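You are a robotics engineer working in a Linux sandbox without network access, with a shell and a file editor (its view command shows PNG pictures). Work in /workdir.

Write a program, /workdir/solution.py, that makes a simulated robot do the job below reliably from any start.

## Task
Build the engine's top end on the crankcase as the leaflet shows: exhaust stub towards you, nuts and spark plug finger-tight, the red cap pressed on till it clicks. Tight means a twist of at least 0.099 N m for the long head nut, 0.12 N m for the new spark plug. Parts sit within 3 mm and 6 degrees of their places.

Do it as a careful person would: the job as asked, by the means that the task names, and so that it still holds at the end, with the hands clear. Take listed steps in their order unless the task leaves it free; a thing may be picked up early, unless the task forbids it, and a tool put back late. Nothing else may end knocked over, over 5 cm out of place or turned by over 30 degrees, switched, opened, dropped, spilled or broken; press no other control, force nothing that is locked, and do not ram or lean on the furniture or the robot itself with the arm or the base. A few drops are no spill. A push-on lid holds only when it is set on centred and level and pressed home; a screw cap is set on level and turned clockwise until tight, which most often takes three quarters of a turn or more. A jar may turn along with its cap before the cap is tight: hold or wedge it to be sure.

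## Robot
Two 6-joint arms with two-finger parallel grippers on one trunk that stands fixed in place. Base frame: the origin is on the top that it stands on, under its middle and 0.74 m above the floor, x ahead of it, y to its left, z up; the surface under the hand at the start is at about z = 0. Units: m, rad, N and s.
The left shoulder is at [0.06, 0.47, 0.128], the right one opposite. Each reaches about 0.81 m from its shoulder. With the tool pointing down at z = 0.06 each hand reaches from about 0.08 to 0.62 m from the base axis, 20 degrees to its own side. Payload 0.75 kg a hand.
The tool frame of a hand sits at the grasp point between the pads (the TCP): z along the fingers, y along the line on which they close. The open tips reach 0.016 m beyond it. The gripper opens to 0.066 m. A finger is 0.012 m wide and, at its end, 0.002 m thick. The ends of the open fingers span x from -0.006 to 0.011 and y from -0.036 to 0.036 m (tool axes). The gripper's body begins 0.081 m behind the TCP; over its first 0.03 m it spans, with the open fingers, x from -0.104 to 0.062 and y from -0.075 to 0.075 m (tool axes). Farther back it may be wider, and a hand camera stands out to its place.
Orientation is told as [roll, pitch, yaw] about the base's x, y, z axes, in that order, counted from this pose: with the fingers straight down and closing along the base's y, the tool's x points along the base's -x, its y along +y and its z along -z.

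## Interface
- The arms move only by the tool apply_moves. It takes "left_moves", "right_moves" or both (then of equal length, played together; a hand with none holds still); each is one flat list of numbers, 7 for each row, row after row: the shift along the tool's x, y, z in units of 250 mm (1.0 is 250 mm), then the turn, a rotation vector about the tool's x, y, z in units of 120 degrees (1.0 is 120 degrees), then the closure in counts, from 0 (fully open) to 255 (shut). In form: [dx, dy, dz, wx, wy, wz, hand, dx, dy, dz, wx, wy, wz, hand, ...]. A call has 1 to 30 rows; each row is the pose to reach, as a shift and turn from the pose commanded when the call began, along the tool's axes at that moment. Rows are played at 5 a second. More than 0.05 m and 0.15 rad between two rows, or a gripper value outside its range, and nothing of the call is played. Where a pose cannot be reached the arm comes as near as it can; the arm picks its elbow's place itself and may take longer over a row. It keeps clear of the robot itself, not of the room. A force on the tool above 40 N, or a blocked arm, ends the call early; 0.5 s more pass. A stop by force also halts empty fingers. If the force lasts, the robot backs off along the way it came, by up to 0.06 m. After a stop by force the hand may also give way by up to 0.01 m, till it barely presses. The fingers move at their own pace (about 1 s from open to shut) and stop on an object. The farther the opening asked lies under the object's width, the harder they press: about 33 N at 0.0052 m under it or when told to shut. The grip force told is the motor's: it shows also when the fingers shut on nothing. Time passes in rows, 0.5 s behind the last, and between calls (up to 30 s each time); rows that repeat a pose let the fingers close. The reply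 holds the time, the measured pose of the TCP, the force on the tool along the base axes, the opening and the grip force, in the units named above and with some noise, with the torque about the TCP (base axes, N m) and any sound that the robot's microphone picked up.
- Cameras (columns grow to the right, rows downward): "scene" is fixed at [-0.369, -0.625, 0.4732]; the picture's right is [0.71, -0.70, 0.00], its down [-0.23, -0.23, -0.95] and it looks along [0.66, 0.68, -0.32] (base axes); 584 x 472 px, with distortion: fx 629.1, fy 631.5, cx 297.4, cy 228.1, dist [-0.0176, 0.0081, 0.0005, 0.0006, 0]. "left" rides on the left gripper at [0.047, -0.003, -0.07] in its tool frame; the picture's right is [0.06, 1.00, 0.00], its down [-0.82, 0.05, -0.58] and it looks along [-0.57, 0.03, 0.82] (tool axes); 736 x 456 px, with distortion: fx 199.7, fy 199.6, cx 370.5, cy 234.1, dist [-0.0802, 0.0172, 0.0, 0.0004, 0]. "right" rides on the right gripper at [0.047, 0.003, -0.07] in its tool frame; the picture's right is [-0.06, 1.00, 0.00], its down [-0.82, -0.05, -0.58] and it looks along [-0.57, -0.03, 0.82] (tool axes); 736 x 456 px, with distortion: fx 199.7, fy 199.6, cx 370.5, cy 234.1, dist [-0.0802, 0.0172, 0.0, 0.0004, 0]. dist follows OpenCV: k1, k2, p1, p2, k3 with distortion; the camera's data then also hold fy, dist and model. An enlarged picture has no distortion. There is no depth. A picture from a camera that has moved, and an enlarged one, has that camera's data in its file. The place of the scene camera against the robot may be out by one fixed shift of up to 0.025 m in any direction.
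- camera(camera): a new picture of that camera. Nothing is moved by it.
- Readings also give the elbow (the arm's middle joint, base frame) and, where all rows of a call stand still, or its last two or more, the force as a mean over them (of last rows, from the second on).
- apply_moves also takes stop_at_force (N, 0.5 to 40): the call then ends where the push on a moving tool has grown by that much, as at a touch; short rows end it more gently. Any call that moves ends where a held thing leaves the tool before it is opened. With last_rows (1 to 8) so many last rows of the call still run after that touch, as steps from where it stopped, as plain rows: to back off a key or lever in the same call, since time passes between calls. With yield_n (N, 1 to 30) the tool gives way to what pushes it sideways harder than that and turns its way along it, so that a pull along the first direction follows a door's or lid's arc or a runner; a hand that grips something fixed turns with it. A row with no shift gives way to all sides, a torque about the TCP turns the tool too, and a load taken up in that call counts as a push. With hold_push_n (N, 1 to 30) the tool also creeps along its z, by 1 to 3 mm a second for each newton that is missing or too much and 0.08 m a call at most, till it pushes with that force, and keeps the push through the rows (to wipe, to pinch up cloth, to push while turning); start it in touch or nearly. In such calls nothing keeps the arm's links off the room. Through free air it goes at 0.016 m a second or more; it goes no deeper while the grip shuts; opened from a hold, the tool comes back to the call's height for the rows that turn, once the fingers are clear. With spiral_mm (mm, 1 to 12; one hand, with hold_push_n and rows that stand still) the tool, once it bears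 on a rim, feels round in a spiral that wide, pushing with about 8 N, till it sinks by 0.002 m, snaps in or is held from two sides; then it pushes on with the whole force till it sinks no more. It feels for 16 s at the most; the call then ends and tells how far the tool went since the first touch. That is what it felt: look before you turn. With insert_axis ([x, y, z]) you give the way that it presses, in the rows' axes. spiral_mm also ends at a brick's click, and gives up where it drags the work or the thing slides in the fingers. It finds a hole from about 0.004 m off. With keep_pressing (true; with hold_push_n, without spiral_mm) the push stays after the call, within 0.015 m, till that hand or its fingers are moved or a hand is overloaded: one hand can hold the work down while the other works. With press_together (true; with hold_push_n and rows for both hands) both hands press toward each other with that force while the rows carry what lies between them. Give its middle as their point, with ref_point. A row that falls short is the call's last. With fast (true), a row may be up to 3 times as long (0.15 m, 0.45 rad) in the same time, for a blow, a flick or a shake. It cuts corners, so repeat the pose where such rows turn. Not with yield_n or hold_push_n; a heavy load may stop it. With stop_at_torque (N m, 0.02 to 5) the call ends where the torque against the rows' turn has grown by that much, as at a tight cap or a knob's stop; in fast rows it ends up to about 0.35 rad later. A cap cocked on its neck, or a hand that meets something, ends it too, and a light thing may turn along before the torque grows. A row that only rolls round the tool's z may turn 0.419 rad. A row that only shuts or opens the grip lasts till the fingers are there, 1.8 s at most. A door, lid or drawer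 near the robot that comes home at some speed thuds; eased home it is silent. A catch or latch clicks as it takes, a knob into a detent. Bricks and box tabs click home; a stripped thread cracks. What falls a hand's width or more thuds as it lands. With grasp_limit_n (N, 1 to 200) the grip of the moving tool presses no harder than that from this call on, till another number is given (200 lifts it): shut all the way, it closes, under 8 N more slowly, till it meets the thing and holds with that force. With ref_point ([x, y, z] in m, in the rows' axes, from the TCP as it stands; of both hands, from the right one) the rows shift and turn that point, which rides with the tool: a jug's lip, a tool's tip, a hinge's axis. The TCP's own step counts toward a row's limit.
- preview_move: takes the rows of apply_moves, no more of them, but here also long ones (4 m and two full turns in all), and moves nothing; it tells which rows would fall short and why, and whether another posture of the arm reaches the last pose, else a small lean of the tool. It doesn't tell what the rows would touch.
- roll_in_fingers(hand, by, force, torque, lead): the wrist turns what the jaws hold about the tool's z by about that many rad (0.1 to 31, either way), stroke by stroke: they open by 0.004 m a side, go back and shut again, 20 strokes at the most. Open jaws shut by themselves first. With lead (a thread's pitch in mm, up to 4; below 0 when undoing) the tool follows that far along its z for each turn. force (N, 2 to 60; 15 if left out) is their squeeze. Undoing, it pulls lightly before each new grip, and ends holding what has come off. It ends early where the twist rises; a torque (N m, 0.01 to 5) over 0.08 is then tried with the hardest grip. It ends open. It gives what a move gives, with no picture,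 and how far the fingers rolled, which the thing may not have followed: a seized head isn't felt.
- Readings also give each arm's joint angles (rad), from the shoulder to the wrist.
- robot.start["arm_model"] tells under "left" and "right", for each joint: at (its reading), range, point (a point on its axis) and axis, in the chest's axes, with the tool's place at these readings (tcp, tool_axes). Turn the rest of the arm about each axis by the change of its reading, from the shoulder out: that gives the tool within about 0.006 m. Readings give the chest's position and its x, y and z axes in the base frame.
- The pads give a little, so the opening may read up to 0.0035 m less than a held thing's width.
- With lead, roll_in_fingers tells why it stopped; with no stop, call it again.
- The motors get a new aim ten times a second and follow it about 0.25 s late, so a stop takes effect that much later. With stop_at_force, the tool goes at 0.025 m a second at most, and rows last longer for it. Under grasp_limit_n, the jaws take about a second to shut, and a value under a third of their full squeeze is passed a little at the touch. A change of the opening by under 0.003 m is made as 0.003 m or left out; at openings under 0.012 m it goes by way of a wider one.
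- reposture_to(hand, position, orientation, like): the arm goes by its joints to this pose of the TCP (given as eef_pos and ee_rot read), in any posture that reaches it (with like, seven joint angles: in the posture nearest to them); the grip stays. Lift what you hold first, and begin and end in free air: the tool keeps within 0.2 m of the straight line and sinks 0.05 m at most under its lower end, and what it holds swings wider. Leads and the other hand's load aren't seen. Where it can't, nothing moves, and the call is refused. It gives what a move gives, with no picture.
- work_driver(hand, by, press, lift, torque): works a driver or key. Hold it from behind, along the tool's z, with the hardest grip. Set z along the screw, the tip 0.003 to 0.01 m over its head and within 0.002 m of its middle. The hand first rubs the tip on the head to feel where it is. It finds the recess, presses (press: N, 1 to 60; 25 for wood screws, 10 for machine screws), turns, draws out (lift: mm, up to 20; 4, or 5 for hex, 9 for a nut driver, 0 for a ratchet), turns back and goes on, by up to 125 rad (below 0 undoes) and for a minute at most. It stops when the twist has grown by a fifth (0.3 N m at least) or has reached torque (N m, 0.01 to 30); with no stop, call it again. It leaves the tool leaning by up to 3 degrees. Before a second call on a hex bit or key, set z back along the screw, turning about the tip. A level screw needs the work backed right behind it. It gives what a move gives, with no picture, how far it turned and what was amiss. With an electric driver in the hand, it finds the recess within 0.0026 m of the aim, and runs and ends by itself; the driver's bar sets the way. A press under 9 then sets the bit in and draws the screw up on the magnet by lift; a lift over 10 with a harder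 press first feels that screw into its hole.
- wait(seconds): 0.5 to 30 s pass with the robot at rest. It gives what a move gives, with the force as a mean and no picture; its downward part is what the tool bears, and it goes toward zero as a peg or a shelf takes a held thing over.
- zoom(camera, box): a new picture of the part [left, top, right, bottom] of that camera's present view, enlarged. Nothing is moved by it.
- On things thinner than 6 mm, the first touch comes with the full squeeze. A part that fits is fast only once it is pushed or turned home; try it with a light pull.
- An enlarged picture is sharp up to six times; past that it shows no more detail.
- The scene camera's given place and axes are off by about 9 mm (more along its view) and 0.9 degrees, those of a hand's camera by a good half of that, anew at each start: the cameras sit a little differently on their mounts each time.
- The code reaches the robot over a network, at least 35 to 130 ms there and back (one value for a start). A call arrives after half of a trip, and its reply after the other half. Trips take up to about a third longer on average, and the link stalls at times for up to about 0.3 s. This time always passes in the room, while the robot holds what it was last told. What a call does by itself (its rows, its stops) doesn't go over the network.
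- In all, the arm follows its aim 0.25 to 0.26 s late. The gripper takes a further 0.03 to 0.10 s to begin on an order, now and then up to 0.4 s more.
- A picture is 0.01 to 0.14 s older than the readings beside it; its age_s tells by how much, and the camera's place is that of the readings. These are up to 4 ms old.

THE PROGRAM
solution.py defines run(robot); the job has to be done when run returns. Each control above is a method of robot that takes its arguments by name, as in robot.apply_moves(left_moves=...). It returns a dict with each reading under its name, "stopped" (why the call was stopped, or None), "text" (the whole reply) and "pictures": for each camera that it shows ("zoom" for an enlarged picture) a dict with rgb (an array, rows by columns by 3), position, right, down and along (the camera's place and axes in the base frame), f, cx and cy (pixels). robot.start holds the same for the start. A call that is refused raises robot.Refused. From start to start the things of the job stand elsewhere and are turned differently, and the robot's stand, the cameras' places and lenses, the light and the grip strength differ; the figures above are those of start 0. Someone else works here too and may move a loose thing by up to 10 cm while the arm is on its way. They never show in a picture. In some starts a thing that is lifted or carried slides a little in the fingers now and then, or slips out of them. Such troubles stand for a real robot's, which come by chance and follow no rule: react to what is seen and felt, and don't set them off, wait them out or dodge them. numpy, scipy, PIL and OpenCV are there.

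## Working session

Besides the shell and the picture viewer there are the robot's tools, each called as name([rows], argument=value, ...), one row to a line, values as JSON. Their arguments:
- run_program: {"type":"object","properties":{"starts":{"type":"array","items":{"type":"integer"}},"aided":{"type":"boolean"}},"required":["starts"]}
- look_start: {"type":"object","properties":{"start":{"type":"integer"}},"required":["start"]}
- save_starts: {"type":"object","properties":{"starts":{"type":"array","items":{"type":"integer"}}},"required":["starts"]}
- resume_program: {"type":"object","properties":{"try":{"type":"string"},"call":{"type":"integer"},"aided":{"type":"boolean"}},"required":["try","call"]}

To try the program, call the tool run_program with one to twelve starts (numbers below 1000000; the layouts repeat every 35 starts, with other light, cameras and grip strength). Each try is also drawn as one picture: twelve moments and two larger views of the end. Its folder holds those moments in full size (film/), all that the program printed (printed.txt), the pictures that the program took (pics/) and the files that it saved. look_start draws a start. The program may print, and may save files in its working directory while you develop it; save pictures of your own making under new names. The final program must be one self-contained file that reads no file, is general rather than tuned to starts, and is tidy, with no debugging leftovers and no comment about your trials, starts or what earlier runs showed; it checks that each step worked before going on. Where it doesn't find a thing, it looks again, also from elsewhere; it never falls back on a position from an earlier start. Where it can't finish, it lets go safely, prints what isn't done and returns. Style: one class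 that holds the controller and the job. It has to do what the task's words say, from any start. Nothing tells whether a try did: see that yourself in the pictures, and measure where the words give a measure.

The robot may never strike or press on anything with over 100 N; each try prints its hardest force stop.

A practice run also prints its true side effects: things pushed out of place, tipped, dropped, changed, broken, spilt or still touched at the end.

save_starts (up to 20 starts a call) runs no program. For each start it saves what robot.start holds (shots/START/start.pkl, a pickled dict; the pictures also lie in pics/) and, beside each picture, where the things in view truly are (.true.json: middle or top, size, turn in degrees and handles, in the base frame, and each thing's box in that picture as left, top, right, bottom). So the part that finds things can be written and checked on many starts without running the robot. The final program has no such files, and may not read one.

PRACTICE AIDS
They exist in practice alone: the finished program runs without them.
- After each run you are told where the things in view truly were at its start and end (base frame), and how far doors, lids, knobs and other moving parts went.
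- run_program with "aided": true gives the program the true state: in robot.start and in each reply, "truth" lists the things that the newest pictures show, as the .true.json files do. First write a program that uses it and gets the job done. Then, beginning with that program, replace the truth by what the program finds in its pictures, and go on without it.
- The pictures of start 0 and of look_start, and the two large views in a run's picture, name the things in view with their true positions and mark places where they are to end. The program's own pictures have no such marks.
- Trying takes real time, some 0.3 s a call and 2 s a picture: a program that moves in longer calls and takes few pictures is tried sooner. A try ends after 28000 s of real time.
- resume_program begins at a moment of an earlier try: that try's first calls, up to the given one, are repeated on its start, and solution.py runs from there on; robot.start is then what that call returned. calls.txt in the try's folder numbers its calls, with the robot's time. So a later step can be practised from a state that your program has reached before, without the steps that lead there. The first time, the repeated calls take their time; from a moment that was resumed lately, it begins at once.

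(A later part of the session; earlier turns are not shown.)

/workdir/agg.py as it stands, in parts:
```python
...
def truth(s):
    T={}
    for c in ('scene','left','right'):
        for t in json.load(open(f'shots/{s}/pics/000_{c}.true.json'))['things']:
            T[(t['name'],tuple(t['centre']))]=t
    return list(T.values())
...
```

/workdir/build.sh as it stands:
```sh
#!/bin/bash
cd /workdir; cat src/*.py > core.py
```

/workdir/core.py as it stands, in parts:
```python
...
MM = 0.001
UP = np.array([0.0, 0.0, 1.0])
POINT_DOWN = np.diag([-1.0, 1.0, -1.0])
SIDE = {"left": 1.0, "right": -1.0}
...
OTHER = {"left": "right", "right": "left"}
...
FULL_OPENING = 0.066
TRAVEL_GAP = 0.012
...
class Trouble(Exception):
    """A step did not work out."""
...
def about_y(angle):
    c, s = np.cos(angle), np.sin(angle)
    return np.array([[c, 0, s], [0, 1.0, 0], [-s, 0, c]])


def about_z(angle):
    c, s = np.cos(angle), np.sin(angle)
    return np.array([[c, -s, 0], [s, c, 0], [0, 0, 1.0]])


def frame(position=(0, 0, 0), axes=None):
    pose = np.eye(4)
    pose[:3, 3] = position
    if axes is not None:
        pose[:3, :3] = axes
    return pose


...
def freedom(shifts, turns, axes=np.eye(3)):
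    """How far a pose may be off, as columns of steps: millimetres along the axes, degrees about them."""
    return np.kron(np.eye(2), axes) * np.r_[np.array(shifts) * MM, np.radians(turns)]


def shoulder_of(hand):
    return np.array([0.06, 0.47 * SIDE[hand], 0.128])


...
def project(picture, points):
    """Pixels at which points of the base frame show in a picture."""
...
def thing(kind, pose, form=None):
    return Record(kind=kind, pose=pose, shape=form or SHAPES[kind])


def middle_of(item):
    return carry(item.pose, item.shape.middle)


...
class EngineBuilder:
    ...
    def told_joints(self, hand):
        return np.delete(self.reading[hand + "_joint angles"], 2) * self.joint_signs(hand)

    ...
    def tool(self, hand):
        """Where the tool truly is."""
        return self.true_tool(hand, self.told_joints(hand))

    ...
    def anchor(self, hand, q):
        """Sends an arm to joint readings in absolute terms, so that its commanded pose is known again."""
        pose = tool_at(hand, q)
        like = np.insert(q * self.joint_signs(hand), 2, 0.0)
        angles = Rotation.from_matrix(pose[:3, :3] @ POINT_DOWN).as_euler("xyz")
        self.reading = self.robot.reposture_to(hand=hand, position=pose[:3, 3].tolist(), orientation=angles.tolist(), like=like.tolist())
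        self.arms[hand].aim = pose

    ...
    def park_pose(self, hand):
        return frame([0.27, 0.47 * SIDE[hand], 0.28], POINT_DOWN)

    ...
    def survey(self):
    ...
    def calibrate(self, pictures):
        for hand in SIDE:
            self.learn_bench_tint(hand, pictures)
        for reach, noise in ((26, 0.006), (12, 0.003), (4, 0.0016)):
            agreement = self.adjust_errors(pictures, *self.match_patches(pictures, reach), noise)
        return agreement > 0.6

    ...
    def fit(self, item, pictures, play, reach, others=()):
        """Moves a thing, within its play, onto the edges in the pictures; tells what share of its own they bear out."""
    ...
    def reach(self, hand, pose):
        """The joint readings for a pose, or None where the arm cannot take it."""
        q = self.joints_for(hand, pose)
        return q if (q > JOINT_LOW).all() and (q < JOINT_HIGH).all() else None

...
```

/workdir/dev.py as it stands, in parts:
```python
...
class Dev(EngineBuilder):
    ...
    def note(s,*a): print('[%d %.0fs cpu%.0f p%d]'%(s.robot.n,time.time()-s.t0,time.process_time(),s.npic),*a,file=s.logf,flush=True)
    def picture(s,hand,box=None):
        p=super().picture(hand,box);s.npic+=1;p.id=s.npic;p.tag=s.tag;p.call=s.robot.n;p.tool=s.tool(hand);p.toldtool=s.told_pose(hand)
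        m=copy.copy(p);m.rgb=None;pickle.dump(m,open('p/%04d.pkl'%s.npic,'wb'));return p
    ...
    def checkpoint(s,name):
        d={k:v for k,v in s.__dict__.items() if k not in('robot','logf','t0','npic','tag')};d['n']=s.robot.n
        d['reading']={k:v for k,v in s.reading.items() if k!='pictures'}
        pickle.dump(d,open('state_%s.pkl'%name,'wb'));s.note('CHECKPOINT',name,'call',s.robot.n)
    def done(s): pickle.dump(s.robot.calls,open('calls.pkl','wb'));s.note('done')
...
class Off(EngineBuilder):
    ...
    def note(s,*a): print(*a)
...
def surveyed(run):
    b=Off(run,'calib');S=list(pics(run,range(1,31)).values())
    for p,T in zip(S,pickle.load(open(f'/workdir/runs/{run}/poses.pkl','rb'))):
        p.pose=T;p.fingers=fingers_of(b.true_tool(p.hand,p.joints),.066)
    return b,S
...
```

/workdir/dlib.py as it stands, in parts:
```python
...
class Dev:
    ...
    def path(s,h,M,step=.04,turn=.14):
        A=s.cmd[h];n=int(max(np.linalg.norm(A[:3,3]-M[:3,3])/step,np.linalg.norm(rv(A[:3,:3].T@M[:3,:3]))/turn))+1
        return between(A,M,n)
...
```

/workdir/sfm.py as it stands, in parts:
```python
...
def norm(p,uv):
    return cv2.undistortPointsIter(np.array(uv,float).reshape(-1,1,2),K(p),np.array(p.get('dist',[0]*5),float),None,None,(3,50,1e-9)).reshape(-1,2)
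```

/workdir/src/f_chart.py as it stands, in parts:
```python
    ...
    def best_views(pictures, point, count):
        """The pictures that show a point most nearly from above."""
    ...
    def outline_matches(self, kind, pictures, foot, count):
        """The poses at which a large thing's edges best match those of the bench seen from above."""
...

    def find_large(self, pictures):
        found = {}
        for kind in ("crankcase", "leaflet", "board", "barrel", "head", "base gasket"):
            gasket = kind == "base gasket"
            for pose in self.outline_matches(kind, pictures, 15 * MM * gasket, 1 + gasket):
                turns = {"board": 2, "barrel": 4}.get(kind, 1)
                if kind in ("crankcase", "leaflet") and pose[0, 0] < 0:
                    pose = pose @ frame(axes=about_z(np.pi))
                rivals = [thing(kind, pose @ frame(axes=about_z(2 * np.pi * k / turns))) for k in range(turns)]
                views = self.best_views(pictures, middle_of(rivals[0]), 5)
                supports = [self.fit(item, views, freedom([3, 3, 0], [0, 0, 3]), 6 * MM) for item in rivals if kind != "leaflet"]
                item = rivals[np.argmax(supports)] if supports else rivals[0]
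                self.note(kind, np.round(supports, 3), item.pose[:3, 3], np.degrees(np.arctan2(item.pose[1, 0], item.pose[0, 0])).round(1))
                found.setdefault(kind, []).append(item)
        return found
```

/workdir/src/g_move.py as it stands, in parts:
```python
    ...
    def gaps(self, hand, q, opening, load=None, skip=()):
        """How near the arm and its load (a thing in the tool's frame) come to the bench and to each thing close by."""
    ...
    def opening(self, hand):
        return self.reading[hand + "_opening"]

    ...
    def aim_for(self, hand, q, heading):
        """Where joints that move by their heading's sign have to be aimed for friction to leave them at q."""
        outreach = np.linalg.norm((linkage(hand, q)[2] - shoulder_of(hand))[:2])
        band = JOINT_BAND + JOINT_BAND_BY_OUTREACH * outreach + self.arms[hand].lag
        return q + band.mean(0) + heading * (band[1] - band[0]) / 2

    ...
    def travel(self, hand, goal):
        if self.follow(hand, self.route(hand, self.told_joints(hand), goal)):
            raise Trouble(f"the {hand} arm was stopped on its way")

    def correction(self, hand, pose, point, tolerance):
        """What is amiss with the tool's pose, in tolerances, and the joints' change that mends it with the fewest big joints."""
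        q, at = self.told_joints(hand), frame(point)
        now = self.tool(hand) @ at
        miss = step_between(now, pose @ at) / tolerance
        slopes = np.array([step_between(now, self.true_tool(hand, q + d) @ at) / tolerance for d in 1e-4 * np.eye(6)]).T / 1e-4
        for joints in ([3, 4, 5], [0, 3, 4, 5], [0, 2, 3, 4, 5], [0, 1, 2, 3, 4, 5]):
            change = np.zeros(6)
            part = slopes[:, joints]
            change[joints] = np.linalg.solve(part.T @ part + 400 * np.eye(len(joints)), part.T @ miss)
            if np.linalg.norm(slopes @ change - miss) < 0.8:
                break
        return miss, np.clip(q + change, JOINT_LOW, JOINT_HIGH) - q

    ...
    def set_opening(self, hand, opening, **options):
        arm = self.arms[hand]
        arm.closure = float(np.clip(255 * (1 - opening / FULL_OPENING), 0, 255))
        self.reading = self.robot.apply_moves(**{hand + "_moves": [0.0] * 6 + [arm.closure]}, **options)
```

View /workdir/v/a.png

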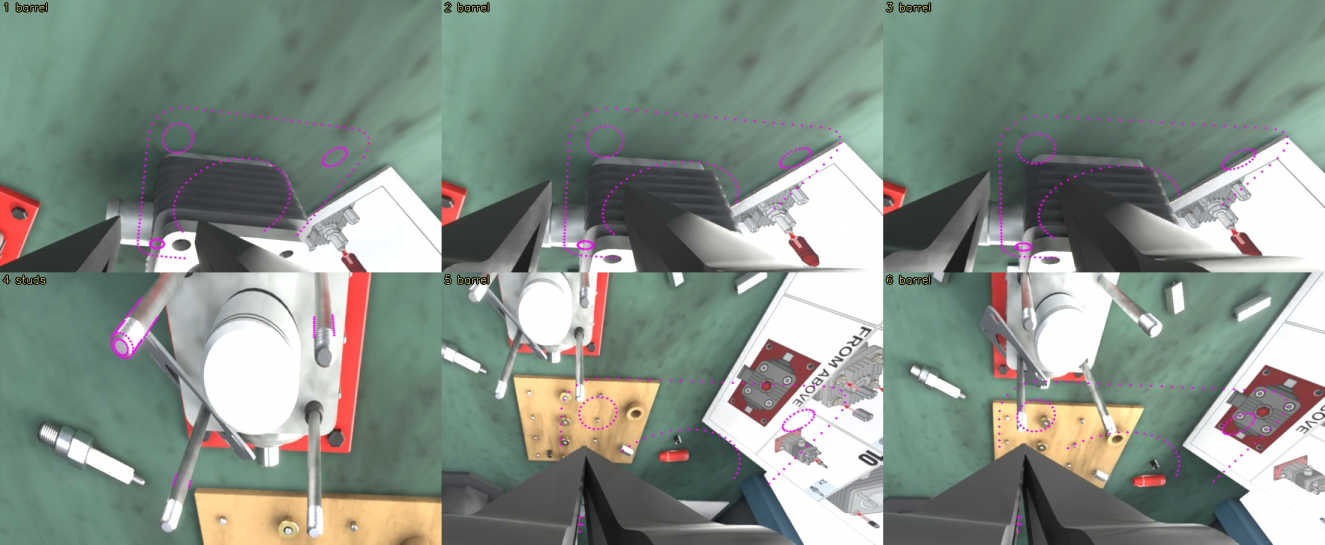

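View /workdir/runs/020_start0/film.png

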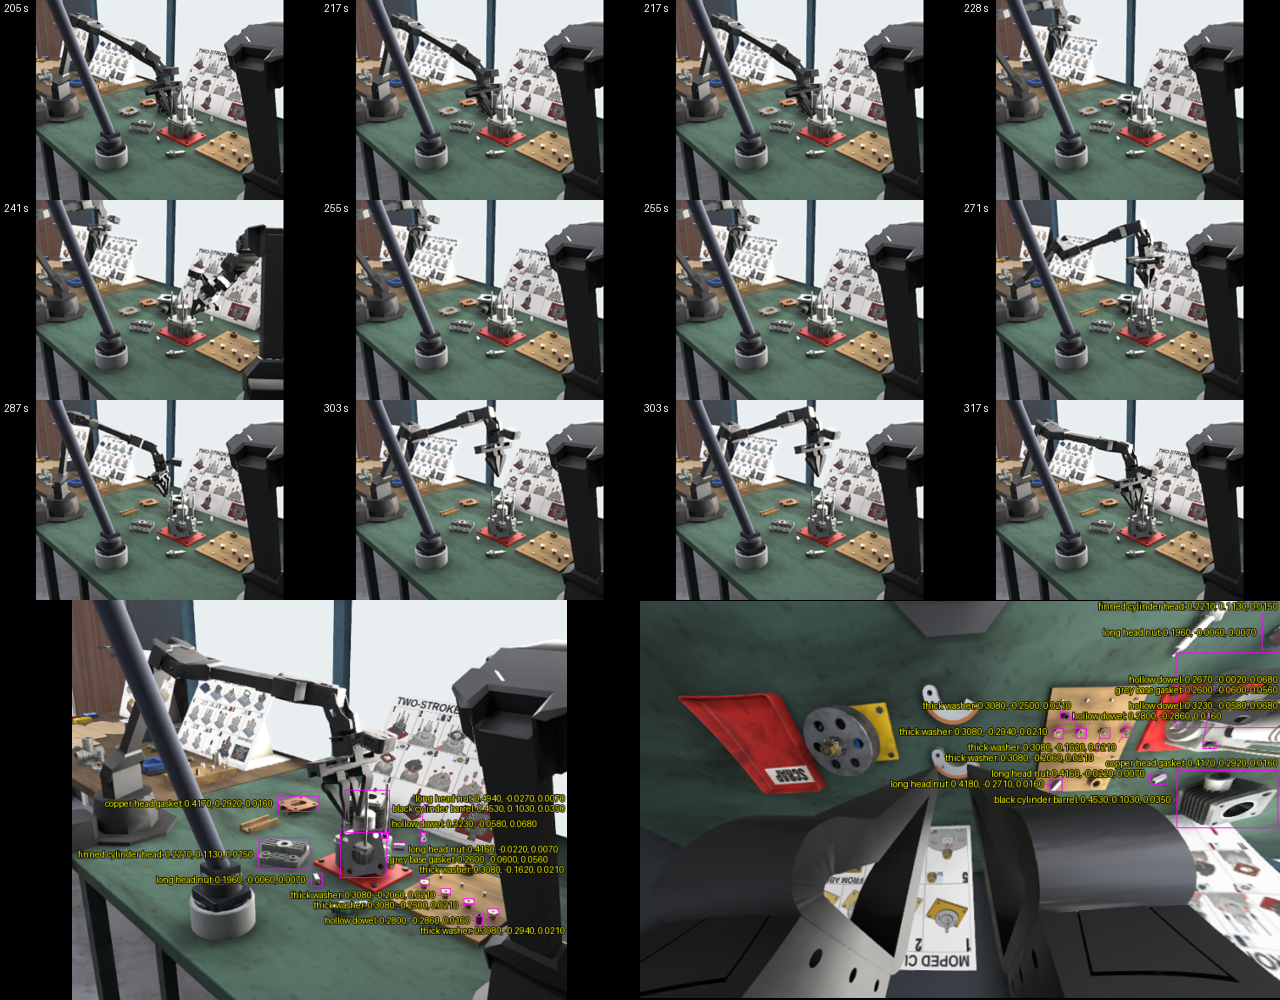

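```bash
cd /workdir && ls runs/020_start0 runs/020_start0/film; sed -n '186,206p' runs/020_start0/calls.txt | cut -c1-200; echo; sed -n '186,204p' runs/019_start0/calls.txt | cut -c1-200
```

```text
runs/020_start0:
calls.pkl
calls.txt
calls_full.txt
film
film.png
log.txt
o
p
pics
printed.txt
solution.py
state_barrel_in.pkl

runs/020_start0/film:
00_205s.png
01_217s.png
02_217s.png
03_228s.png
04_241s.png
05_255s.png
06_255s.png
07_271s.png
08_287s.png
09_303s.png
10_303s.png
11_317s.png
186 262.1 s reposture_to
187 262.9 s reposture_to
188 263.0 s zoom
189 264.1 s apply_moves
190 265.3 s apply_moves
191 270.9 s apply_moves
192 270.9 s zoom
193 271.1 s zoom
194 274.1 s apply_moves
195 275.1 s apply_moves
196 275.9 s reposture_to
197 276.8 s reposture_to
198 276.9 s zoom
199 279.1 s apply_moves
200 280.4 s apply_moves
201 282.2 s apply_moves
202 282.2 s zoom
203 284.2 s apply_moves
204 287.4 s apply_moves
205 287.5 s zoom
206 288.9 s apply_moves

186 262.1 s reposture_to
187 262.9 s reposture_to
188 263.0 s zoom
189 264.1 s apply_moves
190 265.3 s apply_moves
191 270.3 s apply_moves
192 270.4 s zoom
193 270.6 s zoom
194 273.4 s apply_moves
195 274.4 s apply_moves
196 275.3 s reposture_to
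197 276.1 s reposture_to
198 276.2 s zoom
199 278.4 s apply_moves
200 279.5 s apply_moves
201 281.3 s apply_moves
202 281.4 s zoom
```

```bash
cd /workdir
cat agg.py | head -30; python - <<'E'
import agg,numpy as np,collections
D=collections.defaultdict(list)
for s in range(35):
    for t in agg.truth(s): D[t['name']].append([*t['centre'],t.get('tilt',0)])
for k,v in D.items():
    v=np.array(v);print(k,len(v),v.min(0),v.max(0),collections.Counter(v[:,3].round()).most_common(8))
E
```

```text
import json,pickle,numpy as np
def truth(s):
    T={}
    for c in ('scene','left','right'):
        for t in json.load(open(f'shots/{s}/pics/000_{c}.true.json'))['things']:
            T[(t['name'],tuple(t['centre']))]=t
    return list(T.values())
if __name__=='__main__':
  import collections
  by=collections.defaultdict(list)
  for s in range(35):
    st=pickle.load(open(f'shots/{s}/start.pkl','rb'))
    T=truth(s)
    for t in T: by[t['name']].append((s,t))
    p=st['pictures']
    print(s,np.round(p['scene']['position'],2),round(p['scene']['f']),p['scene']['rgb'].shape[:2],round(p['left']['f']),round(p['right']['f']),p['left']['rgb'].shape[:2],np.round(st['left_eef_pos'],2),np.round(st['right_eef_pos'],2),np.round(st['arm_model']['left']['point'][1],2),np.round(st['chest position'],3),len(T))
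  for k,v in by.items():
    c=np.array([t['centre'] for s,t in v])
    print(k,len(v),c.min(0),c.max(0),set(tuple(t['size']) for s,t in v),collections.Counter(t['tilt'] for s,t in v),collections.Counter(tuple(t['foot_top_z']) for s,t in v))
  print(st.keys(), p['left'].keys())
grey base gasket 35 [0.111 0.184 0.016 0.   ] [0.319 0.526 0.016 0.   ] [(np.float64(0.0), 35)]
copper head gasket 35 [0.313 0.228 0.016 0.   ] [0.491 0.529 0.016 0.   ] [(np.float64(0.0), 35)]
black cylinder barrel 35 [ 0.168 -0.037  0.035  0.   ] [0.533 0.415 0.035 0.   ] [(np.float64(0.0), 35)]
finned cylinder head 35 [ 0.053 -0.071  0.015  0.   ] [0.572 0.341 0.015 0.   ] [(np.float64(0.0), 35)]
hollow dowel 129 [ 0.028 -0.401  0.005  0.   ] [5.18e-01 2.40e-01 1.60e-02 9.00e+01] [(np.float64(0.0), 125), (np.float64(90.0), 4)]
thick washer 140 [ 0.229 -0.353  0.021  0.   ] [0.357 0.038 0.021 0.   ] [(np.float64(0.0), 140)]
long head nut 140 [ 2.70e-02 -3.84e-01  7.00e-03  6.30e+01] [5.99e-01 2.08e-01 1.60e-02 9.00e+01] [(np.float64(90.0), 137), (np.float64(65.0), 2), (np.float64(63.0), 1)]
new spark plug 7 [ 1.71e-01 -2.87e-01  1.00e-02  8.30e+01] [4.73e-01 5.60e-02 1.90e-02 9.00e+01] [(np.float64(90.0), 6), (np.float64(83.0), 1)]
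red plug cap 3 [ 3.31e-01 -6.00e-02  1.00e-02  9.00e+01] [4.50e-01 1.63e-01 1.30e-02 1.05e+02] [(np.float64(90.0), 2), (np.float64(105.0), 1)]
wooden peg board 1 [ 0.288 -0.228  0.012  0.   ] [ 0.288 -0.228  0.012  0.   ] [(np.float64(0.0), 1)]
```

```bash
cd /workdir && python - <<'E'
import re
s=open('src/f_chart.py').read()
i=s.index('    def find_large');s=s[:i]+'''    def find_fixtures(self, pictures):
        """Finds the crankcase and the leaflet, which stay where they are."""
        for kind in ("crankcase", "leaflet"):
            pose = self.outline_matches(kind, pictures, 0.0, 1)[0]
            self.things.append(thing(kind, pose @ frame(axes=about_z(np.pi * (pose[0, 0] < 0)))))
        self.engine = self.things[-2]
        support = self.fit(self.engine, self.best_views(pictures, middle_of(self.engine), 6), freedom([3, 3, 0], [0, 0, 3]), 6 * MM)
        self.note("engine", support, self.engine.pose[:3, 3], self.engine.pose[1, 0])
        if support < 0.3:
            raise Trouble("the crankcase was not found")

    def look_down(self, hand, x, y):
        """An enlarged picture of the bench from above a place, or None where the camera cannot get there."""
        options = []
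        for height in (0.31, 0.35):
            for azimuth in np.arange(0, 2 * np.pi, np.pi / 8):
                axes = about_z(azimuth) @ about_y(0.87) @ POINT_DOWN
                q = self.reach(hand, frame([x, y, height] - axes @ self.arms[hand].mount[:3, 3], axes))
                if q is not None and self.gaps(hand, q, self.opening(hand)).min() > 2.5 * TRAVEL_GAP:
                    options.append((np.abs(q - self.told_joints(hand)).sum() + 50 * height, q))
        if not options:
            return None
        self.travel(hand, min(options, key=lambda option: option[0])[1])
        view = self.view(hand)
        corner = np.clip(project(view, view.pose[:3, 3] - UP) - view.size * [0.25, 0.29], 0, view.size / 2)
        return self.picture(hand, [*corner, *(corner + view.size / 2)])

    def inspect_bench(self):
        pictures = []
        for hand, rows in (("left", (0.49, 0.33, 0.17)), ("right", (-0.33, -0.16, 0.01))):
            self.park(OTHER[hand])
            self.set_opening(hand, FULL_OPENING)
            for k, y in enumerate(rows):
                pictures += [self.look_down(hand, x, y) for x in (0.13, 0.29, 0.45)[::(-1) ** k]]
        return [picture for picture in pictures if picture is not None]

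'''
open('src/f_chart.py','w').write(s)
s=open('src/g_move.py').read()
s=s.replace('''    def correction(self''','''    def park(self, hand):
        if np.linalg.norm(self.tool(hand)[:3, 3] - self.park_pose(hand)[:3, 3]) > 0.05:
            self.travel(hand, self.reach(hand, self.park_pose(hand)))

    def correction(self''')
open('src/g_move.py','w').write(s)
E
./build.sh; cat > solution.py <<'E'
import sys; sys.path.insert(0,'/workdir')
from dev import *
def run(robot):
    b=Dev(robot)
    try:
        S=b.survey();b.calibrate(S);b.find_fixtures(S)
        for h in SIDE: b.anchor(h,b.aim_for(h,b.told_joints(h),0))
        pickle.dump([p.pose for p in S],open('poses.pkl','wb'))
        P=b.inspect_bench();b.checkpoint('calib')
    except Exception: b.note(traceback.format_exc())
    b.done()
E
python - <<'E'
from dev import *
b,S=surveyed('008_start5');b.things=[thing("mast", frame())] + [thing("arm base", frame(shoulder_of(hand) * [1, 1, 0])) for hand in SIDE]
for a in b.arms.values(): a.grip=None;a.lag=np.zeros((2,6))
b.find_fixtures(S)
for hand, rows in (("left", (0.49, 0.33, 0.17)), ("right", (-0.33, -0.16, 0.01))):
  for y in rows:
    for x in (.13,.29,.45):
        n=[]
        for height in (0.31, 0.35):
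            for azimuth in np.arange(0, 2 * np.pi, np.pi / 8):
                axes = about_z(azimuth) @ about_y(0.87) @ POINT_DOWN
                q = b.reach(hand, frame([x, y, height] - axes @ b.arms[hand].mount[:3, 3], axes))
                if q is not None and b.gaps(hand, q, .066).min() > 2.5 * TRAVEL_GAP: n.append((height,round(np.degrees(azimuth))))
        print(hand,x,y,len(n),n[:8])
E
```

```text
crankcase match 0.62 [ 0.298 -0.032]
leaflet match 0.47 [0.626 0.018]
engine 0.4938271690426657 [ 0.2983 -0.0326  0.    ] -0.013026602507022592
left 0.13 0.49 0 []
left 0.29 0.49 24 [(0.31, 45), (0.31, 68), (0.31, 90), (0.31, 112), (0.31, 135), (0.31, 158), (0.31, 180), (0.31, 202)]
left 0.45 0.49 21 [(0.31, 68), (0.31, 90), (0.31, 112), (0.31, 135), (0.31, 158), (0.31, 180), (0.31, 202), (0.31, 225)]
left 0.13 0.33 21 [(0.31, 0), (0.31, 22), (0.31, 45), (0.31, 68), (0.31, 90), (0.31, 112), (0.31, 135), (0.31, 158)]
left 0.29 0.33 23 [(0.31, 22), (0.31, 45), (0.31, 68), (0.31, 90), (0.31, 112), (0.31, 135), (0.31, 158), (0.31, 180)]
left 0.45 0.33 19 [(0.31, 45), (0.31, 68), (0.31, 90), (0.31, 112), (0.31, 135), (0.31, 180), (0.31, 202), (0.31, 225)]
left 0.13 0.17 19 [(0.31, 0), (0.31, 22), (0.31, 45), (0.31, 68), (0.31, 90), (0.31, 112), (0.31, 135), (0.31, 158)]
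left 0.29 0.17 20 [(0.31, 22), (0.31, 45), (0.31, 68), (0.31, 90), (0.31, 112), (0.31, 135), (0.31, 158), (0.31, 180)]
left 0.45 0.17 19 [(0.31, 45), (0.31, 68), (0.31, 90), (0.31, 112), (0.31, 135), (0.31, 158), (0.31, 180), (0.31, 202)]
right 0.13 -0.33 24 [(0.31, 0), (0.31, 22), (0.31, 90), (0.31, 112), (0.31, 135), (0.31, 158), (0.31, 180), (0.31, 202)]
right 0.29 -0.33 25 [(0.31, 68), (0.31, 90), (0.31, 112), (0.31, 135), (0.31, 158), (0.31, 180), (0.31, 202), (0.31, 225)]
right 0.45 -0.33 20 [(0.31, 90), (0.31, 112), (0.31, 135), (0.31, 158), (0.31, 180), (0.31, 225), (0.31, 247), (0.31, 270)]
right 0.13 -0.16 19 [(0.31, 0), (0.31, 180), (0.31, 202), (0.31, 225), (0.31, 247), (0.31, 270), (0.31, 292), (0.31, 315)]
right 0.29 -0.16 21 [(0.31, 0), (0.31, 135), (0.31, 158), (0.31, 180), (0.31, 202), (0.31, 225), (0.31, 247), (0.31, 270)]
right 0.45 -0.16 17 [(0.31, 112), (0.31, 180), (0.31, 202), (0.31, 225), (0.31, 247), (0.31, 270), (0.31, 292), (0.31, 315)]
right 0.13 0.01 2 [(0.35, 0), (0.35, 338)]
right 0.29 0.01 12 [(0.31, 158), (0.31, 180), (0.31, 202), (0.31, 225), (0.31, 270), (0.31, 338), (0.35, 180), (0.35, 202)]
right 0.45 0.01 5 [(0.31, 247), (0.31, 270), (0.35, 202), (0.35, 247), (0.35, 270)]
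```

```bash
cd /workdir && python - <<'E'
import agg
for s in range(35):
    o=[(t['name'][-5:],t['centre'],t['tilt']) for t in agg.truth(s) if (t['name']=='hollow dowel' and t['tilt']) or (t['tilt'] not in(0,90)) or t['centre'][0]>.56 and 'nut' in t['name'] or t['centre'][0]<.05]
    if o: print(s,o)
E
```

```text
1 [('d nut', [0.571, -0.106, 0.007], 90)]
4 [('g cap', [0.331, 0.163, 0.013], 105)]
6 [('d nut', [0.574, -0.226, 0.007], 90)]
8 [('d nut', [0.4, -0.24, 0.011], 65)]
12 [(' plug', [0.172, -0.113, 0.013], 83)]
14 [('dowel', [0.18, 0.086, 0.005], 90)]
17 [('dowel', [0.216, -0.28, 0.005], 90)]
19 [('d nut', [0.562, -0.244, 0.007], 90)]
22 [('dowel', [0.028, -0.213, 0.007], 0)]
23 [('d nut', [0.599, -0.145, 0.007], 90)]
24 [('dowel', [0.234, -0.134, 0.005], 90)]
26 [('dowel', [0.222, 0.184, 0.005], 90), ('d nut', [0.354, -0.124, 0.011], 65)]
29 [('d nut', [0.45, -0.17, 0.011], 63)]
33 [('d nut', [0.027, -0.206, 0.007], 90)]
```

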